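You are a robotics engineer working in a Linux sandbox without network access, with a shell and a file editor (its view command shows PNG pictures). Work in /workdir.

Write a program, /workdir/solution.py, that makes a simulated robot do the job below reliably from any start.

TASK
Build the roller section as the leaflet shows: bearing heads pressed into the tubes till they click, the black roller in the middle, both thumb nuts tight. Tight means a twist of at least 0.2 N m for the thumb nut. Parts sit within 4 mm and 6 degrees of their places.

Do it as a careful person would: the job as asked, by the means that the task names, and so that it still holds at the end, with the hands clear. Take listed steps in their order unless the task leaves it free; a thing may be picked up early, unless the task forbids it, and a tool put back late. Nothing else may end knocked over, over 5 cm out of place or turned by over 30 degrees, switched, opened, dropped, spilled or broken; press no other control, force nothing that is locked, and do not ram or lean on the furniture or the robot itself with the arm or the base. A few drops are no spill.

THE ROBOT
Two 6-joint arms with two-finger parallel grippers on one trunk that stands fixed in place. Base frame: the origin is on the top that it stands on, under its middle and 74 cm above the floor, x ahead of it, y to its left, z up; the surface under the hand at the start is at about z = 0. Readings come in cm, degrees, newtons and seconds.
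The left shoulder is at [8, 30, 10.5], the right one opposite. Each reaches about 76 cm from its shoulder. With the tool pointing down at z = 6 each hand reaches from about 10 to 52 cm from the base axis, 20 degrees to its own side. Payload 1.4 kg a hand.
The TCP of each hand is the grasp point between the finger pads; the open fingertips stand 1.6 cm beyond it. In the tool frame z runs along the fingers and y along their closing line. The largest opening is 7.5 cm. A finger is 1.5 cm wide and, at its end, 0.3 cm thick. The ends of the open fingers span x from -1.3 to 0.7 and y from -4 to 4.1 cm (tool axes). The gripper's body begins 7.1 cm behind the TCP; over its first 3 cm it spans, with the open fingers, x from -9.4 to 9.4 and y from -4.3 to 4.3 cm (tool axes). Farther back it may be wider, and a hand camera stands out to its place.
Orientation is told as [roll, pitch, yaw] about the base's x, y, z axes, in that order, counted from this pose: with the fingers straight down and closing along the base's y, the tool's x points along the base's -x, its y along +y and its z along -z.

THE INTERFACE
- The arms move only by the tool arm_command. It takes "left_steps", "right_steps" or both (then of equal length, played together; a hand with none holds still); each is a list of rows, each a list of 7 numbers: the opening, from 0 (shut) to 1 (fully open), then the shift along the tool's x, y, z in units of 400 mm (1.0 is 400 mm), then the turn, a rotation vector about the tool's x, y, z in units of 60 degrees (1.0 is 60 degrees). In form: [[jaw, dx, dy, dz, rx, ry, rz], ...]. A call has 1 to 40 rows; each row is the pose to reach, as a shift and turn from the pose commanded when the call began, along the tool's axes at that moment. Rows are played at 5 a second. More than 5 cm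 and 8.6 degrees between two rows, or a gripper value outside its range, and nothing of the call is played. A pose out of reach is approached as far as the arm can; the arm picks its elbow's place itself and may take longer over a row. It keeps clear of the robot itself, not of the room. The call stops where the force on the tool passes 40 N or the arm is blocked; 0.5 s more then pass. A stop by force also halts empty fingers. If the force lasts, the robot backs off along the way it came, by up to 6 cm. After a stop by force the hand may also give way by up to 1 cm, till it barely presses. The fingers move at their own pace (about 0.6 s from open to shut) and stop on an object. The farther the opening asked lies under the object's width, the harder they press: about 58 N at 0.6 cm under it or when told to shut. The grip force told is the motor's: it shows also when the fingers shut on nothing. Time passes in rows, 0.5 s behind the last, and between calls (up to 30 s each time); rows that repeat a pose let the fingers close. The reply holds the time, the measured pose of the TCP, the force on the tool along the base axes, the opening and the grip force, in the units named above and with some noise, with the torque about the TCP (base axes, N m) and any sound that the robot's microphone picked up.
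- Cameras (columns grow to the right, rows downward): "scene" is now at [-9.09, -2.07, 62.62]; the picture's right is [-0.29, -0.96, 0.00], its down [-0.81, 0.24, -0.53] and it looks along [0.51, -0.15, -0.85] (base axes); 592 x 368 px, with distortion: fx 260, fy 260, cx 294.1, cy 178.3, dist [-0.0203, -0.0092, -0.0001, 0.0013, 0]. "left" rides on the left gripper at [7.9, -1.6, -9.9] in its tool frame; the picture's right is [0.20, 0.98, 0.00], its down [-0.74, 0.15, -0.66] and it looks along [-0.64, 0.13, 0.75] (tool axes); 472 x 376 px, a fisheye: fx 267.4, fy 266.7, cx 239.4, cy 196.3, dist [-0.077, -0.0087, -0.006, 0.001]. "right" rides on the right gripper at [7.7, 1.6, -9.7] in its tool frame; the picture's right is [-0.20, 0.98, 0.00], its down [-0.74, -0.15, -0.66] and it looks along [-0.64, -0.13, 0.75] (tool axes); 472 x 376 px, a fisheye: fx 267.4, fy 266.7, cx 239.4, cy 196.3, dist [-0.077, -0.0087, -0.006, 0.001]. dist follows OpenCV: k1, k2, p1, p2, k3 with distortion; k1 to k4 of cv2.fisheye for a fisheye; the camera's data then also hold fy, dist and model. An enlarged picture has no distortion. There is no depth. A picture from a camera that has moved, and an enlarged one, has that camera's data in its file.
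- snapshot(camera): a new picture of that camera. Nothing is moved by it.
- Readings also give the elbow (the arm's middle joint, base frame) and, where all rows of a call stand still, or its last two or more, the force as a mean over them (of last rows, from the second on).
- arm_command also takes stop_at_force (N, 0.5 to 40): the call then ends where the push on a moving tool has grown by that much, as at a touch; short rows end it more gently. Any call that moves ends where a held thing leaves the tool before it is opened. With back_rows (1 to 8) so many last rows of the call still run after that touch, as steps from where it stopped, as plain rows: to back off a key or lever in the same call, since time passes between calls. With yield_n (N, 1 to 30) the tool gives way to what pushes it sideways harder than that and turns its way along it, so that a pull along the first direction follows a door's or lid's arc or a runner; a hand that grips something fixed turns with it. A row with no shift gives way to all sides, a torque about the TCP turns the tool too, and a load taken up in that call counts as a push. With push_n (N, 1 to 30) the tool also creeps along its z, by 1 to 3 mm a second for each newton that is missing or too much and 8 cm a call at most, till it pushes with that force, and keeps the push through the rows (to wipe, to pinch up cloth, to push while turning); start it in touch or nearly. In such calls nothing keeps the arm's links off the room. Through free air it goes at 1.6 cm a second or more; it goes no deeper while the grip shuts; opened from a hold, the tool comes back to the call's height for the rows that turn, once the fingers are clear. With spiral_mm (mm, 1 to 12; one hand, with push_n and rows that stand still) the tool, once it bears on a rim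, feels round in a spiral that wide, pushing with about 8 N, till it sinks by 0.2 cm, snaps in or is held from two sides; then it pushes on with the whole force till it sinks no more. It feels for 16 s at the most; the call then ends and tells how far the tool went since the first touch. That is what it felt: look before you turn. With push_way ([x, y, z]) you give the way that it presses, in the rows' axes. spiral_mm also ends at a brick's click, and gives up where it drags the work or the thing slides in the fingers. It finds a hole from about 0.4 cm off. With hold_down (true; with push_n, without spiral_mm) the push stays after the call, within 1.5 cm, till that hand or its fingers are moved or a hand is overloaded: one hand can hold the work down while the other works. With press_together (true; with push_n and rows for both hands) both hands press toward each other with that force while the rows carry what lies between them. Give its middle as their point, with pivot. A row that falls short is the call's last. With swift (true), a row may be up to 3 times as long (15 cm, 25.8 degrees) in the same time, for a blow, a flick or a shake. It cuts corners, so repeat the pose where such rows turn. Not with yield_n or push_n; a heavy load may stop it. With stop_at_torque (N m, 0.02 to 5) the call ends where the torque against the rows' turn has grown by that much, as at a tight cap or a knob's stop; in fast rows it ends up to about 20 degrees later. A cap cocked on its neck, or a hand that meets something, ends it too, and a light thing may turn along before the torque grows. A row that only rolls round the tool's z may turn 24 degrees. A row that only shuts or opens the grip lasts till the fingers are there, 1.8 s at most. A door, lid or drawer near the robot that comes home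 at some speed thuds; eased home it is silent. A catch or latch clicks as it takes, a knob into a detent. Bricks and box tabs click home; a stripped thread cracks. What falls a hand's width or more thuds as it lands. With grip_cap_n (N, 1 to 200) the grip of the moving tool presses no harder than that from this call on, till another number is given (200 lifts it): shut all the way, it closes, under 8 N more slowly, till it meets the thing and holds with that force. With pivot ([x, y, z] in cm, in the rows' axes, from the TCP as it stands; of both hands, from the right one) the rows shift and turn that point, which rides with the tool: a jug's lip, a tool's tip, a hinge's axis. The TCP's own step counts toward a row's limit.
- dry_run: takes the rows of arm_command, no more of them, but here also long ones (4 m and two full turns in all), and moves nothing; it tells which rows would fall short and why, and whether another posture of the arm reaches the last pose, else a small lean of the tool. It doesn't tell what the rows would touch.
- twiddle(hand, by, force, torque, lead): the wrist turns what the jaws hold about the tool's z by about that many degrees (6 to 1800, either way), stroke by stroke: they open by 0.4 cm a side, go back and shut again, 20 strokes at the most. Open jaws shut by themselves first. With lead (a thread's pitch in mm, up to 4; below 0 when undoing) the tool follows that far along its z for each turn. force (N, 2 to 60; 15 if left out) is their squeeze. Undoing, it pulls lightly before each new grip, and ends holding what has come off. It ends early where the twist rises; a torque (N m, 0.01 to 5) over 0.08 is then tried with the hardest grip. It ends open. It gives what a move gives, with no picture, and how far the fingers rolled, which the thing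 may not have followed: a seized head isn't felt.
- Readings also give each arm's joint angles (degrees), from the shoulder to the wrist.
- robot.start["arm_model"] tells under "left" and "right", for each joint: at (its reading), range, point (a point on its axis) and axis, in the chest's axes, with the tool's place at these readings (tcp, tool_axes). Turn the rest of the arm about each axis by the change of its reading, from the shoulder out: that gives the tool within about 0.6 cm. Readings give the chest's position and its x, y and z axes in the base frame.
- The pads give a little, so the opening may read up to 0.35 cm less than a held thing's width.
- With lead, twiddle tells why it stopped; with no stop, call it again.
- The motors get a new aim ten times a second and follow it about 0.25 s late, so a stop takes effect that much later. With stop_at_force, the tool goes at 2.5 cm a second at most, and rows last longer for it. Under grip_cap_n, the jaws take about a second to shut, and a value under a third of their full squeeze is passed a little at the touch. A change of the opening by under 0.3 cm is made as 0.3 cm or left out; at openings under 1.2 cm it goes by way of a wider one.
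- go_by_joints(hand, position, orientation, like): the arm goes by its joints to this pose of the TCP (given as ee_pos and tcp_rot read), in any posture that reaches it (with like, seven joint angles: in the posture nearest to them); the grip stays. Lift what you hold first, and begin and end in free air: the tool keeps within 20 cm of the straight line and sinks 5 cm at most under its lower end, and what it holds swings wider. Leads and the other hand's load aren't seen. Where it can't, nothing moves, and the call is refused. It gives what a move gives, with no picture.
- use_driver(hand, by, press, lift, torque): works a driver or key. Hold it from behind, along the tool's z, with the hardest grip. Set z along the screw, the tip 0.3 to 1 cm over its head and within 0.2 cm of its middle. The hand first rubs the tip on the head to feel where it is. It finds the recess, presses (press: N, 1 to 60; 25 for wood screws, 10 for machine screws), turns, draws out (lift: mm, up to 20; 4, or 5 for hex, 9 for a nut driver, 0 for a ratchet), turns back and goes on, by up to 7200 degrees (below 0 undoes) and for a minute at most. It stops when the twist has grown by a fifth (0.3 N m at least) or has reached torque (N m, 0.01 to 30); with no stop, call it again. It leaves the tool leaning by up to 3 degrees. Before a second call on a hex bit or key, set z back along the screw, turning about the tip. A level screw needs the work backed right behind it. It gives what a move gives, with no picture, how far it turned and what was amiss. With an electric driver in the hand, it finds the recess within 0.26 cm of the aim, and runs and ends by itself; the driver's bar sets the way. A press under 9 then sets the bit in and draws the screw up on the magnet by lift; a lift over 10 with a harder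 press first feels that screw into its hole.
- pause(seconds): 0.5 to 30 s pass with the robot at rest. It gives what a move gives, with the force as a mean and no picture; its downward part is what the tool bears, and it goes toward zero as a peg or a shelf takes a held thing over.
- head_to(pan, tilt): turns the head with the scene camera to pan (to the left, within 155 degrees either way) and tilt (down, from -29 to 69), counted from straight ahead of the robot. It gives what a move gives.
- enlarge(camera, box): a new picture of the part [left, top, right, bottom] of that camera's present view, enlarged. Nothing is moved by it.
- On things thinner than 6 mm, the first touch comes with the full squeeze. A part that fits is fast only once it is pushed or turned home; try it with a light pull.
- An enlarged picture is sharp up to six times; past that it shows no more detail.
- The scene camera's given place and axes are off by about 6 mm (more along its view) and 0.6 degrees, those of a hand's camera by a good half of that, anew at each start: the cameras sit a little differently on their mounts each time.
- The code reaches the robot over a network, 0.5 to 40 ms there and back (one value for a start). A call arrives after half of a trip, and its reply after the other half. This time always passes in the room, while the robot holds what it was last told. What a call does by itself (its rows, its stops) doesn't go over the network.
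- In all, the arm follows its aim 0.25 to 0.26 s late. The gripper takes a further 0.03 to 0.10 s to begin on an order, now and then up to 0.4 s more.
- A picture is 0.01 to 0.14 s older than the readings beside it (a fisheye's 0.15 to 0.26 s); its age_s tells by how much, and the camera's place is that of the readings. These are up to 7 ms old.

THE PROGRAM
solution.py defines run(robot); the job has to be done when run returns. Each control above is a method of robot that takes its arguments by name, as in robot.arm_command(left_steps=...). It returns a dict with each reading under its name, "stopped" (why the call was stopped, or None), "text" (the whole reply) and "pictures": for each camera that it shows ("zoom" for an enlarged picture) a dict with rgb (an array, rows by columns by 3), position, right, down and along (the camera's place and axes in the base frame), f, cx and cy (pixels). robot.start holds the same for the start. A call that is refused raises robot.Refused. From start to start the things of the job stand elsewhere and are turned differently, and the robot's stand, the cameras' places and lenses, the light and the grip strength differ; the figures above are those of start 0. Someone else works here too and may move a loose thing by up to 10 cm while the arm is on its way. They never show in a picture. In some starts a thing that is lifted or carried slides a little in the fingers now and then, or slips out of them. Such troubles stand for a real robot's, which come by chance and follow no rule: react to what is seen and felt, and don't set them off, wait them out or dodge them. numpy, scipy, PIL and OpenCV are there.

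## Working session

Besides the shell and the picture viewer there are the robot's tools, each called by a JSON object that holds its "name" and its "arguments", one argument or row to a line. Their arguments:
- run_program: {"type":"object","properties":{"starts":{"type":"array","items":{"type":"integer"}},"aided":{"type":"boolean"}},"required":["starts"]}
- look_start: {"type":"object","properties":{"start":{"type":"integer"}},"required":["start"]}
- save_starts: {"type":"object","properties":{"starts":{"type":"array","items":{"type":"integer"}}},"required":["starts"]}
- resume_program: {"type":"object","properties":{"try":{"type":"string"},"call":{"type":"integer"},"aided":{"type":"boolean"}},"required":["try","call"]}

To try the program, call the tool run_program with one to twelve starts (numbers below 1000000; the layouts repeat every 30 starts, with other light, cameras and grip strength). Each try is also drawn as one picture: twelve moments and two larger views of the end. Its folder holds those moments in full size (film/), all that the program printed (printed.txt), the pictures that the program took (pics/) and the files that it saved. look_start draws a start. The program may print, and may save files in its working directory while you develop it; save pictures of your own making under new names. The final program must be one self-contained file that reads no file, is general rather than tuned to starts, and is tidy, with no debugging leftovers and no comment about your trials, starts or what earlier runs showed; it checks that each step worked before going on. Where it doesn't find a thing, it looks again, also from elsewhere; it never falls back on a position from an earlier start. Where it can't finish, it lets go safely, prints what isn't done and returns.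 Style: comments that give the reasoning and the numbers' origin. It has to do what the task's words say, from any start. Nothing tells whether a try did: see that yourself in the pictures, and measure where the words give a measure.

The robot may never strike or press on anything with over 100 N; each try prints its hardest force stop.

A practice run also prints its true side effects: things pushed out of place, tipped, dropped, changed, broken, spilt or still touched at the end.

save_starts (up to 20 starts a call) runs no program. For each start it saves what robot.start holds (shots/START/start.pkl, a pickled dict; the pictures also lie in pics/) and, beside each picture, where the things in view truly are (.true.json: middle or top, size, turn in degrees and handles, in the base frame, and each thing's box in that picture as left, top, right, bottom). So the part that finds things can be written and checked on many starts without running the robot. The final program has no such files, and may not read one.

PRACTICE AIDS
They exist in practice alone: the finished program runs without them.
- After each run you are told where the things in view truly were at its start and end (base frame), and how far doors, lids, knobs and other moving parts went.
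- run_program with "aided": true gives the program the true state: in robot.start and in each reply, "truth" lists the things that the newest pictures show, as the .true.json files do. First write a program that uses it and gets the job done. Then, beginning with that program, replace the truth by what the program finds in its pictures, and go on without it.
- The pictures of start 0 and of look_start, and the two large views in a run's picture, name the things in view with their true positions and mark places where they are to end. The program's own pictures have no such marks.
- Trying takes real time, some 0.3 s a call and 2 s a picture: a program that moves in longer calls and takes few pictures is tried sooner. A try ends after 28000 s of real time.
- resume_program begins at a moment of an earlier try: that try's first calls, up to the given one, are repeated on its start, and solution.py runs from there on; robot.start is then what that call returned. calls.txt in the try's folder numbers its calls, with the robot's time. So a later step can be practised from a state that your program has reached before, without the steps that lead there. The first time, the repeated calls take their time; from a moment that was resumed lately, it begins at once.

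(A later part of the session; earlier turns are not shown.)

```bash
cd /workdir && cat src/p3*.py src/p5_find.py src/p5b*.py; cat dev/x0.py dev/dbg.py
```

```text
# ---------------------------------------------------------------- pictures

def camera_pose(picture):
    T = pose(picture['position'])
    T[:3, :3] = Rotation.from_matrix(np.array([picture[k] for k in ('right', 'down', 'along')]).T).as_matrix()
    return T


class Lens:
    """Maps points in a camera's frame to pixels."""

    def __init__(self, picture):
        self.focal = np.array([picture['f'], picture.get('fy', picture['f'])])
        self.centre = np.array([picture['cx'], picture['cy']])
        self.dist = picture.get('dist')
        self.fisheye = picture.get('model') == 'fisheye'
        self.size = np.array(picture['rgb'].shape[1::-1])

    def pixels(self, points):
        flat = points[..., :2] / np.maximum(points[..., 2:], .1)
        radius = norm(flat)[..., None] + 1e-9
        if self.fisheye:
            off = np.arctan(radius)
            flat = flat * off * np.polyval([*self.dist[::-1], 1], off * off) / radius
        elif self.dist is not None:
            flat = flat * np.polyval([self.dist[1], self.dist[0], 1], np.minimum(radius, 2) ** 2)
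        return flat * self.focal + self.centre

    def covers(self, pixels, rim=4):
        inside = ((pixels > rim) & (pixels < self.size - 1 - rim)).all(-1)
        # The fisheye's picture ends in a circle of about 255 px.
        return inside & (norm(pixels - self.centre) < 245) if self.fisheye else inside


GAMMA = 2.2


class View:
    """A picture with the true pose of its camera, prepared for matching edges and colours."""
    BINS = 8

    def __init__(self, picture, T, balls=np.zeros((0, 4))):
        self.lens, self.T, self.balls, self.rgb = Lens(picture), T, balls, picture['rgb']
        red, green, blue = cv2.split(cv2.GaussianBlur(self.rgb.astype(np.float32), (0, 0), 1.2) + 8)
        grey = (red + green + blue) / 3
        # Ratios, so that neither the light's strength nor a shadow matters much.
        light, greenness, untinted = grey / np.median(grey), green / np.maximum(red, blue), np.abs(red - blue) < .3 * grey
        self.colours = {'blue': (blue > 1.45 * red) & (blue > 1.12 * green),
                        'yellow': (red > 1.6 * blue) & (green > 1.4 * blue) & (green > .62 * red),
                        'top': greenness > 1.07, 'dark': (light < .7) & untinted,
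                        # Blackened steel may glint or mirror the top; unlike a shadow on the top it is hardly green.
                        'dim': untinted & ((light < .9) & (greenness < 1.12) | (light < .4))}
        self.colours['plain'] = ~(self.colours['top'] | self.colours['blue'] | (red > 1.6 * blue))
        self.colours['pale'] = self.colours['plain'] & ~self.colours['dark']
        # Colour counts extra: grey metal and the green top can be equally bright.
        planes, self.light = (cv2.GaussianBlur(np.float32(self.rgb) ** power, (0, 0), .8) for power in (1, GAMMA))
        planes += .6 * (planes - planes.mean(2, keepdims=True))
        self.dx, self.dy = (cv2.Sobel(planes, cv2.CV_32F, i, 1 - i) / 8 for i in (1, 0))
        xx, yy, xy = (np.einsum('ijk,ijk->ij', a, b) for a, b in ((self.dx,) * 2, (self.dy,) * 2, (self.dx, self.dy)))
        strength = np.sqrt((xx + yy + np.hypot(xx - yy, 2 * xy)) / 2)
        self.faint = 2.2 * max(np.percentile(strength, 35), .6)
        facing = np.arctan2(2 * xy, xx - yy) / 2
        edges = cv2.Canny(*((20 * strength * f(facing)).astype(np.int16) for f in (np.cos, np.sin)),
                          20 * self.faint, 32 * self.faint, L2gradient=True) > 0
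        bins = facing * self.BINS / np.pi
        self.to_edge = np.stack([cv2.distanceTransform(
            np.uint8(~edges | (np.abs((bins - k + self.BINS / 2) % self.BINS - self.BINS / 2) > .9)), cv2.DIST_L2, 3)
            for k in range(self.BINS)])

    def project(self, T, points):
        return self.lens.pixels(carry(inverse(self.T) @ T, points))

    def scale(self, T):
        """Pixels per cm at T."""
        return self.lens.focal[0] / norm(T[:3, 3] - self.T[:3, 3])

    def shows(self, T, points, others, near=False):
        """Which points are in the picture and hidden neither by the arms nor by other things."""
        if len(points) > 4000:      # to spare memory
            return np.concatenate([self.shows(T, half, others, near) for half in np.array_split(points, 2)])
        eye, world = self.T[:3, 3], carry(T, points)
        keep = self.lens.covers(self.project(T, points))
        reach, centres = norm(world - eye), self.balls[:, :3] - eye
        along = unit(world - eye) @ centres.T
        keep &= ~((norm(centres) ** 2 - along ** 2 < (1.4 * self.balls[:, 3]) ** 2)
                  & (along > 2 * self.balls[:, 3]) & (along < reach[:, None])).any(1)
        for other in others:
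            local = carry(inverse(other.T), np.vstack([eye, world]))
            keep &= ~other.shape.hides(local[0], local[1:], shrink=-.1 if near else .1)
        return keep

    def edges(self, shape, T, others=(), hidden=False):
        """The edge points of a shape at T that should show, and their normals in the picture."""
        points, ways = shape.outline((inverse(T) @ self.T)[:3, 3])
        keep = slice(None) if hidden else self.shows(T, points, others)
        along = unit(self.project(T, points[keep] + .01 * ways[keep]) - self.project(T, points[keep]))
        return points[keep], along[:, ::-1] * (1, -1)

    def patches(self, shape, T, others=(), hidden=False):
        """The points on the coloured faces of a shape at T that should show, and their colours."""
        eye = (inverse(T) @ self.T)[:3, 3]
        pick = np.flatnonzero(shape.tints.astype(bool))
        pick = pick[::1 + len(pick) // 200]
        pick = pick[~shape.hides(eye, shape.skin[pick] + .05 * unit(eye - shape.skin[pick]), shrink=0)]
        if not hidden:
            pick = pick[self.shows(T, shape.skin[pick], others)]
        return shape.skin[pick], shape.tints[pick]

    def sample(self, maps, pixels, *first):
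        u, v = (np.clip(np.rint(pixels[..., i]).astype(int), 0, self.lens.size[i] - 1) for i in (0, 1))
        return maps[(*first, v, u)]

    def bins(self, normals):
        return np.rint(np.arctan2(normals[:, 1], normals[:, 0]) * self.BINS / np.pi).astype(int) % self.BINS

    def colour_share(self, T, points, tints):
        pixels = self.project(T, points)
        return sum(self.sample(self.colours[tint], pixels[..., tints == tint, :]).sum(-1)
                   for tint in set(tints)) / max(len(tints), 1)

    def offsets(self, pixels, normals, reach):
        """How far along its normal each point lies from the nearest edge of its direction; 99 with none in reach."""
        def profile(image, steps):
            where = pixels[:, None] + steps[..., None] * normals[:, None]
            return cv2.remap(image, np.float32(where), None, cv2.INTER_CUBIC, borderMode=cv2.BORDER_REPLICATE)

        steps = np.arange(-np.ceil(reach) - 1, np.ceil(reach) + 2)
        dx, dy = profile(self.dx, steps), profile(self.dy, steps)
        nx, ny = normals.T[:, :, None, None]
        across, along = norm(dx * nx + dy * ny), norm(dy * nx - dx * ny)
        before, here, after = across[:, :-2], across[:, 1:-1], across[:, 2:]
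        peak = (here >= before) & (here > after) & (here > self.faint) & (along[:, 1:-1] < .6 * here)
        peak &= here > .25 * across.max(1, keepdims=True)
        found = np.where(peak, steps[1:-1] + .5 * (after - before) / np.maximum(2 * here - before - after, 1e-6), 99)
        found = found[np.arange(len(found)), np.abs(found).argmin(1)]
        # A lens blurs light, not grey values; in these an edge lies toward its dark side, and dark things look small.
        steps = np.arange(-11, 12) / 4
        light = profile(self.light, found[:, None] + steps)
        rise = norm(np.float64(light[:, 6:] - light[:, :-6])) ** 8 + 1e-9
        return found + rise @ steps[3:-3] / rise.sum(1)


SURE = .9      # a match of the right thing scores 1 to 1.4, a chance one seldom reaches this


class Sight:
    """A shape's pose as fitted to a picture, with its covariance and the share of edges and colours that agree."""

    def __init__(self, T, cov, edges=0., weakest=0., colour=0., count=0):
        self.T, self.cov, self.edges, self.colour, self.count = T, cov, edges, colour, count
        self.weakest = weakest      # the share among the edges of the direction that agrees least
        self.score = edges + .5 * min(colour, .8)
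        self.clear = self.score > SURE or edges > .6        # from close by, steel takes the colour of what it mirrors


def sensitivity(view, T, points, normals):
    """Pixels that each edge point moves along its normal for a step of the pose."""
    moved = view.project(nudged(T, np.vstack([np.zeros(6), 1e-4 * np.eye(6)])), points)
    return np.einsum('kni,ni->nk', moved[1:] - moved[0], normals) / 1e-4


def anneal(view, shape, guess, cov, others):
    """Search the poses that cov allows for the one whose edges and colours match best, from coarse to fine."""
    root = np.linalg.cholesky(cov)
    blur = max(view.scale(guess) * shape.size / 40, 1.5)
    crowd, best = None, guess
    while True:
        points, normals = view.edges(shape, best, others)
        if len(points) < 8:
            return best
        pick = RANDOM.permutation(len(points))[:90]
        points, normals = points[pick], normals[pick]
        patch, tints = (a[::3] for a in view.patches(shape, best, others))
        # Steps are drawn so that each moves the edges by about the present blur.
        effect = sensitivity(view, best, points, normals) @ root / blur
        stiffness = np.eye(6) + effect.T @ effect / len(points)
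        if crowd is None:
            crowd = RANDOM.normal(size=(int(np.clip(60 * np.sqrt(np.linalg.det(stiffness)), 200, 12000)), 6))
            crowd[0] = 0
        else:
            steps = RANDOM.normal(size=(400, 6)) @ np.linalg.cholesky(np.linalg.inv(stiffness)).T
            crowd = np.vstack([crowd, crowd[RANDOM.integers(len(crowd), size=400)] + .6 * steps])
        poses = nudged(guess, crowd @ root.T)
        near = view.sample(view.to_edge, view.project(poses, points), view.bins(normals))
        merit = (1 / (1 + (near / blur) ** 2)).mean(1) + .4 * view.colour_share(poses, patch, tints)
        order = np.argsort(.002 * norm(crowd) ** 2 - merit)
        crowd, best = crowd[order[:25]], poses[order[0]]
        if blur < 1.2:
            return best
        blur *= .78


def fit(view, shape, guess, cov, others=(), search=True):
    """The most likely pose of a shape in a view, given a guess with its covariance."""
    T = anneal(view, shape, guess, cov, others) if search else guess
    prior = np.linalg.inv(cov)
    # Edges are found to about 0.4 px, and the shapes are true to about 0.015 cm.
    noise = np.hypot(.4, .015 * view.scale(T))
    for width in noise * np.array([4, 3, 2.5, 2, 2, 2]):
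        points, normals = view.edges(shape, T, others)
        if len(points) < 8:
            return Sight(guess, cov)
        miss = view.offsets(view.project(T, points), normals, 2 * width)
        effect = sensitivity(view, T, points, normals)
        # Neighbouring points err together, so all of them count as 30 at the most.
        weight = np.maximum(1 - (miss / (2 * width)) ** 2, 0) ** 2 * min(1, 30 / len(points)) / noise ** 2
        known = prior + effect.T @ (weight[:, None] * effect)
        T = nudged(T, np.linalg.solve(known, effect.T @ (weight * miss) - prior @ gap(T, guess)))
    agree = 1 / (1 + (miss / (2 * noise)) ** 4)
    shares = np.linalg.eigvals(np.linalg.solve(normals.T @ normals + np.eye(2), normals.T @ (agree[:, None] * normals)))
    return Sight(T, np.linalg.inv(known), agree.mean(), shares.real.min(),
                 view.colour_share(T, *view.patches(shape, T, others)), len(points))


TOP_COLOUR = np.array([98, 124, 100])


def stitched(tiles, focal=1000):
    """One picture from enlarged tiles that share a camera pose."""
    lenses = [Lens(tile) for tile in tiles]
    corners = np.array([(np.array([(0, 0), lens.size - 1]) - lens.centre) / lens.focal for lens in lenses]) * focal
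    centre = -np.floor(corners.min((0, 1)))
    size = np.ceil(corners.max((0, 1)) + centre).astype(int)
    rgb, filled = np.zeros((size[1], size[0], 3), np.float32), np.zeros(size[::-1], bool)
    for tile, lens in zip(tiles, lenses):
        grow = focal / lens.focal
        warp = np.c_[np.diag(grow), centre - grow * lens.centre], tuple(size), None
        layer = cv2.warpAffine(np.float32(tile['rgb']), *warp, cv2.INTER_CUBIC, cv2.BORDER_REPLICATE)
        inside = cv2.warpAffine(np.ones(lens.size[::-1], np.uint8), *warp, cv2.INTER_NEAREST) > 0
        if (inside & filled).any():     # each tile has its own exposure
            layer *= np.median((rgb[inside & filled] + 1) / (layer[inside & filled] + 1))
        rgb[~filled] = layer[~filled]
        filled |= inside
    rgb *= TOP_COLOUR / np.median(rgb, (0, 1))      # the top fills most of it: this undoes the light's cast
    return {'rgb': np.uint8(np.clip(rgb, 0, 255)), 'f': focal, 'cx': centre[0], 'cy': centre[1]}


# ---------------------------------------------------------------- finding things in the survey

class Thing:
    def __init__(self, shape, T):
        self.shape, self.T = shape, T
        self.cradles = []       # of a board: where tubes can lie on it, in its own frame

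    @property
    def kind(self):
        return KINDS.get(self.shape)

    @property
    def name(self):
        return self.kind.name if self.kind else 'frame'

    def distance(self, points):
        return self.shape.distance(carry(inverse(self.T), points))

    def bounds(self):
        middle, half = self.middle(), np.abs(self.T[:3, :3]) @ (self.shape.high - self.shape.low) / 2
        return middle - half, middle + half

    def skin(self):
        return carry(self.T, self.shape.skin)

    def sunk(self, other):
        """Whether it lies deeper in another thing than an error of sight explains."""
        return other.distance(self.skin()).min() < -.7

    def middle(self):
        return carry(self.T, self.shape.middle[None])[0]


GRID_STEP = .25
GRID = np.stack(np.meshgrid(np.arange(-10, 70, GRID_STEP), np.arange(-85, 70, GRID_STEP), indexing='ij'), -1)
TOP_AREA = np.array([(2, -68), (57, 52)])      # the part of the top that is searched


def attitudes(tilts, step, turn=360, rolls=(0,)):
    """Orientations in which a thing may lie: its z axis tilted and turned about the vertical, in degrees."""
    return [spin(Z, yaw * DEG) @ spin(Y, tilt * DEG) @ spin(Z, roll * DEG) for tilt in tilts for roll in rolls
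            for yaw in (np.arange(0, turn, step) if tilt % 180 else [0])]


def resting(shape, attitude, place, floor):
    """The pose with the shape's middle over a place and its lowest point on a floor."""
    points = carry(attitude, np.vstack([shape.points, shape.skin]))
    middle = carry(attitude, shape.middle[None])[0]
    return shifted(attitude, np.r_[place[:2] - middle[:2], floor - points[:, 2].min()])


def match_map(view, shape, ways, floor, known):
    """For each orientation and each place of the grid, how well the shape's edges and colours match there.

    The picture is first laid onto the level plane through the shape's middle. In that plane the shape looks
    the same all over a block of 14 cm, so one template serves a whole block.
    """
    eye, level = view.T[:3, 3], floor + Thing(shape, resting(shape, ways[0], 0 * Z, 0)).middle()[2]
    pixels = view.project(pose(level * Z), np.dstack([GRID, 0 * GRID[..., 0]]))
    blur = view.lens.focal[0] / (1.25 * eye[2]) * (.13 + .008 * shape.size)
    maps = np.float32(1 / (1 + (view.sample(view.to_edge, pixels, slice(None)) / blur) ** 2))
    colour = view.sample(view.colours[next(filter(None, shape.tints))], pixels) & view.lens.covers(pixels)
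    spots = np.argwhere(colour)
    colour[tuple(spots.T)] = view.shows(pose(level * Z), np.c_[GRID[colour], np.zeros(len(spots))], known, near=True)
    stands_out = np.float32(colour) - cv2.blur(np.float32(colour), (int(2 * shape.size / GRID_STEP),) * 2)
    side = int(14 / GRID_STEP)
    windows = np.lib.stride_tricks.sliding_window_view(np.concatenate([maps, stands_out[None]]), (side, side), (1, 2))
    scores = np.zeros((len(ways),) + colour.shape, np.float16)
    first, last = ((TOP_AREA - GRID[0, 0]) / GRID_STEP).astype(int)
    for i in range(first[0], last[0], side):
        for j in range(first[1], last[1], side):
            if colour[i - 4:i + side + 4, j - 4:j + side + 4].sum() < 30:
                continue
            place = GRID[i + side // 2, j + side // 2]
            for k, way in enumerate(ways):
                T = resting(shape, way, place, floor)
                points, normals = view.edges(shape, T, hidden=True)
                patch = view.patches(shape, T, hidden=True)[0]
                # The edges across the main direction count as much as those along it, or any straight rim would match.
                main, bins = np.abs(normals @ np.linalg.eigh(normals.T @ normals)[1][:, 1]) > .7, view.bins(normals)
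                for points, layers in ((points[main], bins[main]), (points[~main], bins[~main]), (patch, [view.BINS] * len(patch))):
                    pick = np.linspace(0, len(points) - 1, min(len(points), 32)).astype(int)
                    rays = carry(T, points[pick]) - eye
                    cells = ((eye + rays * (level - eye[2]) / rays[:, 2:])[:, :2] - place) / GRID_STEP + (i, j)
                    cells = np.clip(np.rint(cells).astype(int), 0, np.array(windows.shape[1:3]) - 1)
                    found = windows[np.array(layers, int)[pick], cells[:, 0], cells[:, 1]]
                    scores[k, i:i + side, j:j + side] += .5 * found.sum(0) / max(len(pick), 1)
    return scores


def find(view, shape, ways, count, known, cov, floor=BOARD_TOP / 2):
    """Up to `count` things of a shape in the view, best first, leaving out what is known already."""
    scores = match_map(view, shape, ways, floor, known)
    best = np.float32(scores.max(0))
    peaks = np.argwhere((best >= cv2.dilate(best, np.ones((7, 7)))) & (best > .5))
    things = []
    for rank, (i, j) in enumerate(peaks[np.argsort(-best[tuple(peaks.T)])][:2 * count + 5]):
        near, tried, top = scores[:, i - 2:i + 3, j - 2:j + 3].max((1, 2)), [], 0
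        for k in np.argsort(-near):
            # The map tells little of how a small thing lies, so at the best places many ways are tried.
            enough = len(tried) >= (30 if rank < count and top < SURE + .15 else 4)
            if not enough and near[k] > near.max() - .25 and all(norm(gap(ways[k], way)) > 10 * DEG for way in tried):
                tried.append(ways[k])
                sight = fit(view, shape, resting(shape, ways[k], GRID[i, j], floor), cov, known)
                thing = Thing(shape, sight.T)
                shown = sight.count / len(view.edges(shape, sight.T, hidden=True)[0])
                thing.score, thing.cov = (sight.score - .5 * (sight.edges - sight.weakest)) * shown ** .2, sight.cov
                if not any(thing.sunk(other) for other in known if BOARD not in (shape, other.shape)):
                    things.append(thing)
                    top = max(top, thing.score)
    found = []
    for thing in sorted(things, key=lambda thing: -thing.score):
        # What fills the same part of the picture as a better match is the same thing.
        if view.shows(np.eye(4), 2 * thing.skin() - view.T[:3, 3], found).mean() > .5:
            found.append(thing)
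    return found[:count]


def laid_flat(T, eye):
    """A pose moved along the line of sight onto the top, and made level."""
    return pose(eye + (T[:3, 3] - eye) * eye[2] / (eye[2] - T[2, 3]), np.arctan2(T[1, 0], T[0, 0]) * Z)


def level(view, flats, things):
    """Correct the camera's pose, given to 0.6 cm and 0.6 degrees, so that the flat things stand on the top."""
    def residuals(step):
        out = [step / np.repeat([.6, .6 * DEG], 3)]
        for thing in flats:
            T = nudged(view.T, step) @ inverse(view.T) @ thing.T
            root = np.linalg.cholesky((thing.cov + spread(.05, .2))[2:5, 2:5])
            out.append(np.linalg.solve(root, [T[2, 3], -T[1, 2], T[0, 2]]))
        return np.concatenate(out)

    camera = nudged(view.T, least_squares(residuals, np.zeros(6), loss='soft_l1').x)
    for thing in things:
        thing.T = camera @ inverse(view.T) @ thing.T
    for thing in flats:
        thing.T = laid_flat(thing.T, camera[:3, 3])
    view.T = camera


def set_down(thing, eye, supports):
    """A picture tells a distance poorly: move the thing along the line of sight, up to 2.5 cm, till it rests."""
    ray = unit(thing.middle() - eye)
    points = carry(thing.T, np.vstack([thing.shape.points, thing.shape.skin]))
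    shifts = np.arange(-2.5, 2.5, .05)
    moved = points + np.multiply.outer(shifts, ray)[:, None]
    free = np.min([moved[..., 2]] + [support.distance(moved) for support in supports], (0, 2)) > 0
    touches = shifts[:-1][free[:-1] & ~free[1:]]
    if len(touches):
        thing.T = shifted(thing.T, min(touches, key=abs) * ray)


# ---------------------------------------------------------------- the loose parts and how to hold them

class Grasps:
    """Tool poses in a thing's frame, with the thing's width there and how poor a hold each gives."""

    def __init__(self, poses, widths, costs):
        self.poses, self.widths, self.costs = np.array(poses), np.array(widths), np.array(costs)

    def only(self, keep):
        return Grasps(self.poses[keep], self.widths[keep], self.costs[keep])


def grasps_on(shape, seats, tilts):
    """Grasps across the z axis at seats (z, width, roll, cost), where no other step of the shape is in the way.

    Tilt 0 comes from +z; a positive tilt lowers the camera's side. A narrow thing may be held nearer to the
    fingertips, which are 1.6 cm beyond the TCP; these have to pass the axis of a round one.
    """
    rows, depths = [], np.array([0, .35, .7, 1, 1.3] + [1.6, 2] * (not shape.round.any()))
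    for z, width, roll, cost in seats:
        finger = FINGER + (0, width / 2 + .03, 0, 0)
        balls = np.vstack([finger, finger * (1, -1, 1, 1), PALM + (0, 0, 0, .5)])
        for tilt in tilts:
            poses = spin(Z, roll * DEG) @ pose(z * Z, (180 - tilt) * DEG * Y) @ pose(np.outer(-depths, Z))
            free = (shape.distance(carry(poses @ pose(.25 * Z), balls[:, :3])) > balls[:, 3]).all(1)
            rows += [(poses[i], width, cost + .8 * depths[i] ** 2) for i in np.flatnonzero(free)[:1 if width > 4.8 else None]]
    return Grasps(*zip(*rows))


class Kind:
    """A sort of loose part: its weight, the ways it may lie, its turns onto itself about z, and its grasps.

    `rests` are the ways in which it may be put down on the bare top, each with a cost if it could roll.
    """

    def __init__(self, name, shape, weight, ways, rests, seats, tilts, turn_step=15):
        self.name, self.weight, self.ways, self.rests = name, weight, ways, rests
        self.turns = spin(Z, np.arange(0, 360, turn_step) * DEG)
        self.grasps = grasps_on(shape, seats, tilts)
        self.doubt = spread((.7, .7, .6), 3 if shape.size > 10 else 11)     # of a match in the survey


ALL_ROUND = np.arange(-170, 181, 10)
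ACROSS = ALL_ROUND[np.abs(np.abs(ALL_ROUND) - 90) <= 40]
FLIPS = spin(X, np.array([0, np.pi]))
HEAD_WEIGHT = .3
KINDS = {
    HEAD: Kind('bearing head', HEAD, HEAD_WEIGHT, attitudes((0, 35, 77, 132, 180), 30),
               [([pose()], 0), (attitudes((77,), 90), 8)],
               [(1.75, 2 * AXLE_RADIUS, 0, 0), (FLANGE / 2, 5, 0, 1), (-.8, 4.48, 0, 1)], ALL_ROUND),
    NUT: Kind('thumb nut', NUT, .1, attitudes(range(0, 181, 30), 30),
              [([pose()], 0), (attitudes((90,), 90), 8)], [(1.25, 2 * NUT_RADIUS, 0, 0)], ALL_ROUND),
    GUIDE: Kind('side guide', GUIDE, 1., attitudes((90,), 3, 180, (0, 90)), [(attitudes((90,), 45, 180), 0)],
                [(z, width, roll, (z / 5) ** 2) for z in (-6, -3.75, -2, 0, 2, 3.75, 6)
                 for width, roll in ((1.8, 0), (2.4, 90))], ACROSS, 180)}
for name, shapes, weight in (('steel tube', STEEL, 2.9), ('black tube', BLACK, 1.5)):
    for heads, shape in enumerate(shapes):
        KINDS[shape] = Kind(name, shape, weight + heads * HEAD_WEIGHT, attitudes((90, 0), 5, 360 if heads == 1 else 180),
                            [(attitudes((90,), 90), 6)],
                            [(z, 2 * TUBE_RADIUS, 0, (z / 3.5) ** 2) for z in np.arange(-4.5, 5, 1.5)], ACROSS)


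# ---- development only
import pickle as _pk, time as _tm, traceback as _tb
np.set_printoptions(precision=2,suppress=True,linewidth=220)
_out=open('out.txt','w'); _S={'t':0,'n':0,'truth':None,'p':0}; _LOG=[]; _VIEWS=[]; _FITS=[]
def note(*a):
    _out.write(f"[{_S['n']}|{_S['t']:.0f}] "+' '.join(f'{x:.2f}' if isinstance(x,(float,np.floating)) else str(x) for x in a)+'\n'); _out.flush()
class _Proxy:
    def __init__(s,robot): s._r=robot; s.start=robot.start; s.Refused=robot.Refused; _LOG.append(('start',{},_strip(robot.start))); _S['truth']=robot.start.get('truth')
    def __getattr__(s,name):
        def f(**k):
            _S['n']+=1
            try: r=getattr(s._r,name)(**k)
            except s.Refused as e:
                note('REFUSED',name,str(e)[:300]); _LOG.append((name,k,{'refused':str(e)})); raise
            _S['t']=r.get('time_s',_S['t']); _S['truth']=r.get('truth',_S['truth']); _LOG.append((name,k,_strip(r)))
            ex=[l for l in r['text'].split('\n') if l and not l.startswith(('left_','right_','time_s','chest','head pan')) and 'joints allow a turn' not in l]
            _S['p']+=len(r.get('pictures') or {})
            if name not in('snapshot','enlarge') and ex and not (len(ex)==1 and len(ex[0])<0): note('  >',name,' / '.join(ex)[:400])
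            return r
        return f
def _strip(r): return {k:({c:{a:(b.shape if a=='rgb' else b) for a,b in p.items()} for c,p in v.items()} if k=='pictures' else v) for k,v in r.items()}
_vi=View.__init__
def _vinit(s,picture,T,balls=np.zeros((0,4))):
    _vi(s,picture,T,balls); s.id=len(_VIEWS); p=dict(picture)
    if 'position' not in p: cv2.imwrite(f'survey{s.id}.png',p['rgb'][...,::-1]); p['rgb']=f'survey{s.id}.png'
    else: p['rgb']=_S['p']
    _VIEWS.append((p,T,balls.astype(np.float32)))
View.__init__=_vinit
for _k,_l in (('STEEL',STEEL),('BLACK',BLACK)):
    for _i,_s in enumerate(_l): _s.key=f'{_k}[{_i}]'
for _k in ('FRAME','HEAD','GUIDE','NUT','BOARD','BLOCK','STUD_END','LEAFLET','LEAFLET_FOOT'): globals()[_k].key=_k
def true_of(thing,T=None):
    m=carry(thing.T if T is None else T,thing.shape.middle[None])[0]; n={'steel tube':'steel','black tube':'rubber'}.get(thing.kind.name,thing.kind.name) if thing.kind else 'roller frame'
    c=[t for t in _S['truth'] or [] if n in t['name'] and 'centre' in t]
    return (min(c,key=lambda t:norm(np.array(t['centre'])-m)),m) if c else (None,m)
def true_error(thing,T=None):
    t,m=true_of(thing,T)
    return '' if t is None else f"err{(m-t['centre']).round(2)} t{t['tilt']}"
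class _P(_pk.Pickler):
    def persistent_id(s,o):
        if isinstance(o,Shape) and hasattr(o,'key'): return o.key
        if isinstance(o,_Proxy): return 'robot'
def checkpoint(job,label=''):
    r=job.reply; job.reply={k:v for k,v in r.items() if k!='pictures'}; note('CHECKPOINT',label)
    with open(f"ck{_S['n']}.pkl",'wb') as f: _P(f).dump(job)
    job.reply=r
def restore(robot,blob):
    import io,base64,zlib
    class U(_pk.Unpickler):
        def persistent_load(s,k): return robot if k=='robot' else eval(k)
        def find_class(s,m,n): return globals()[n] if isinstance(globals().get(n),type) and not m.startswith(('numpy','scipy')) else super().find_class(m,n)
    return U(io.BytesIO(zlib.decompress(base64.b64decode(blob)))).load()
import sys as _sys,types as _ty
_m=_sys.modules['_sol']=_ty.ModuleType('_sol')
for _k,_v in list(globals().items()):
    if isinstance(_v,type) and _v.__module__==globals().get('__name__','builtins'): _v.__module__='_sol'; setattr(_m,_k,_v)
def _name(shape):
    if isinstance(shape,Assembly): return f'ASM({len(shape.parts)-1})'
    return getattr(shape,'key',None) or next((k for k,v in globals().items() if v is shape),None)
_fit=fit
def fit(view,shape,guess,cov,others=(),search=True):
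    s=_fit(view,shape,guess,cov,others,search)
    if isinstance(_VIEWS[view.id][0]['rgb'],int): _FITS.append(dict(view=view.id,n=_S['n'],shape=_name(shape),guess=guess,cov=cov,others=[(_name(o.shape),o.T) for o in others],T=s.T,edges=s.edges,colour=s.colour,count=s.count,search=search))
    return s
_EXTRA={'follow':[]}
_follow=Arm.follow
def _f(s,path,pace=1.,force=0*Z):
    w0=s.way.copy(); _follow(s,path,pace,force); q=s.q()
    _EXTRA['follow'].append(dict(n=_S['n'],hand=s.hand,q0=path[0],goal=path[-1],q=q,way=s.way.copy(),way0=w0,burden=s.burden(q),load=s.load(q),lag=s.aim-s.motors,trim=s.trim.copy(),pace=pace,force=force,sure=s.aim_sure,
        held=s.held.name if s.held else '',miss=gap(s.true.forward(q),s.true.forward(path[-1])),last=path[-1]-refined(path)[-4:][0],by=_sys._getframe(1).f_code.co_name))
Arm.follow=_f
RESUME=globals().get('RESUME')
_run=run
def run(robot):
    t=_tm.time()
    try: _run(_Proxy(robot))
    except BaseException: note(_tb.format_exc()); print(_tb.format_exc()[-600:])
    finally:
        note('real',_tm.time()-t,'cpu',_tm.process_time()); _pk.dump(dict(log=_LOG,views=_VIEWS,fits=_FITS,extra=_EXTRA),open('dbg.pkl','wb'))
```

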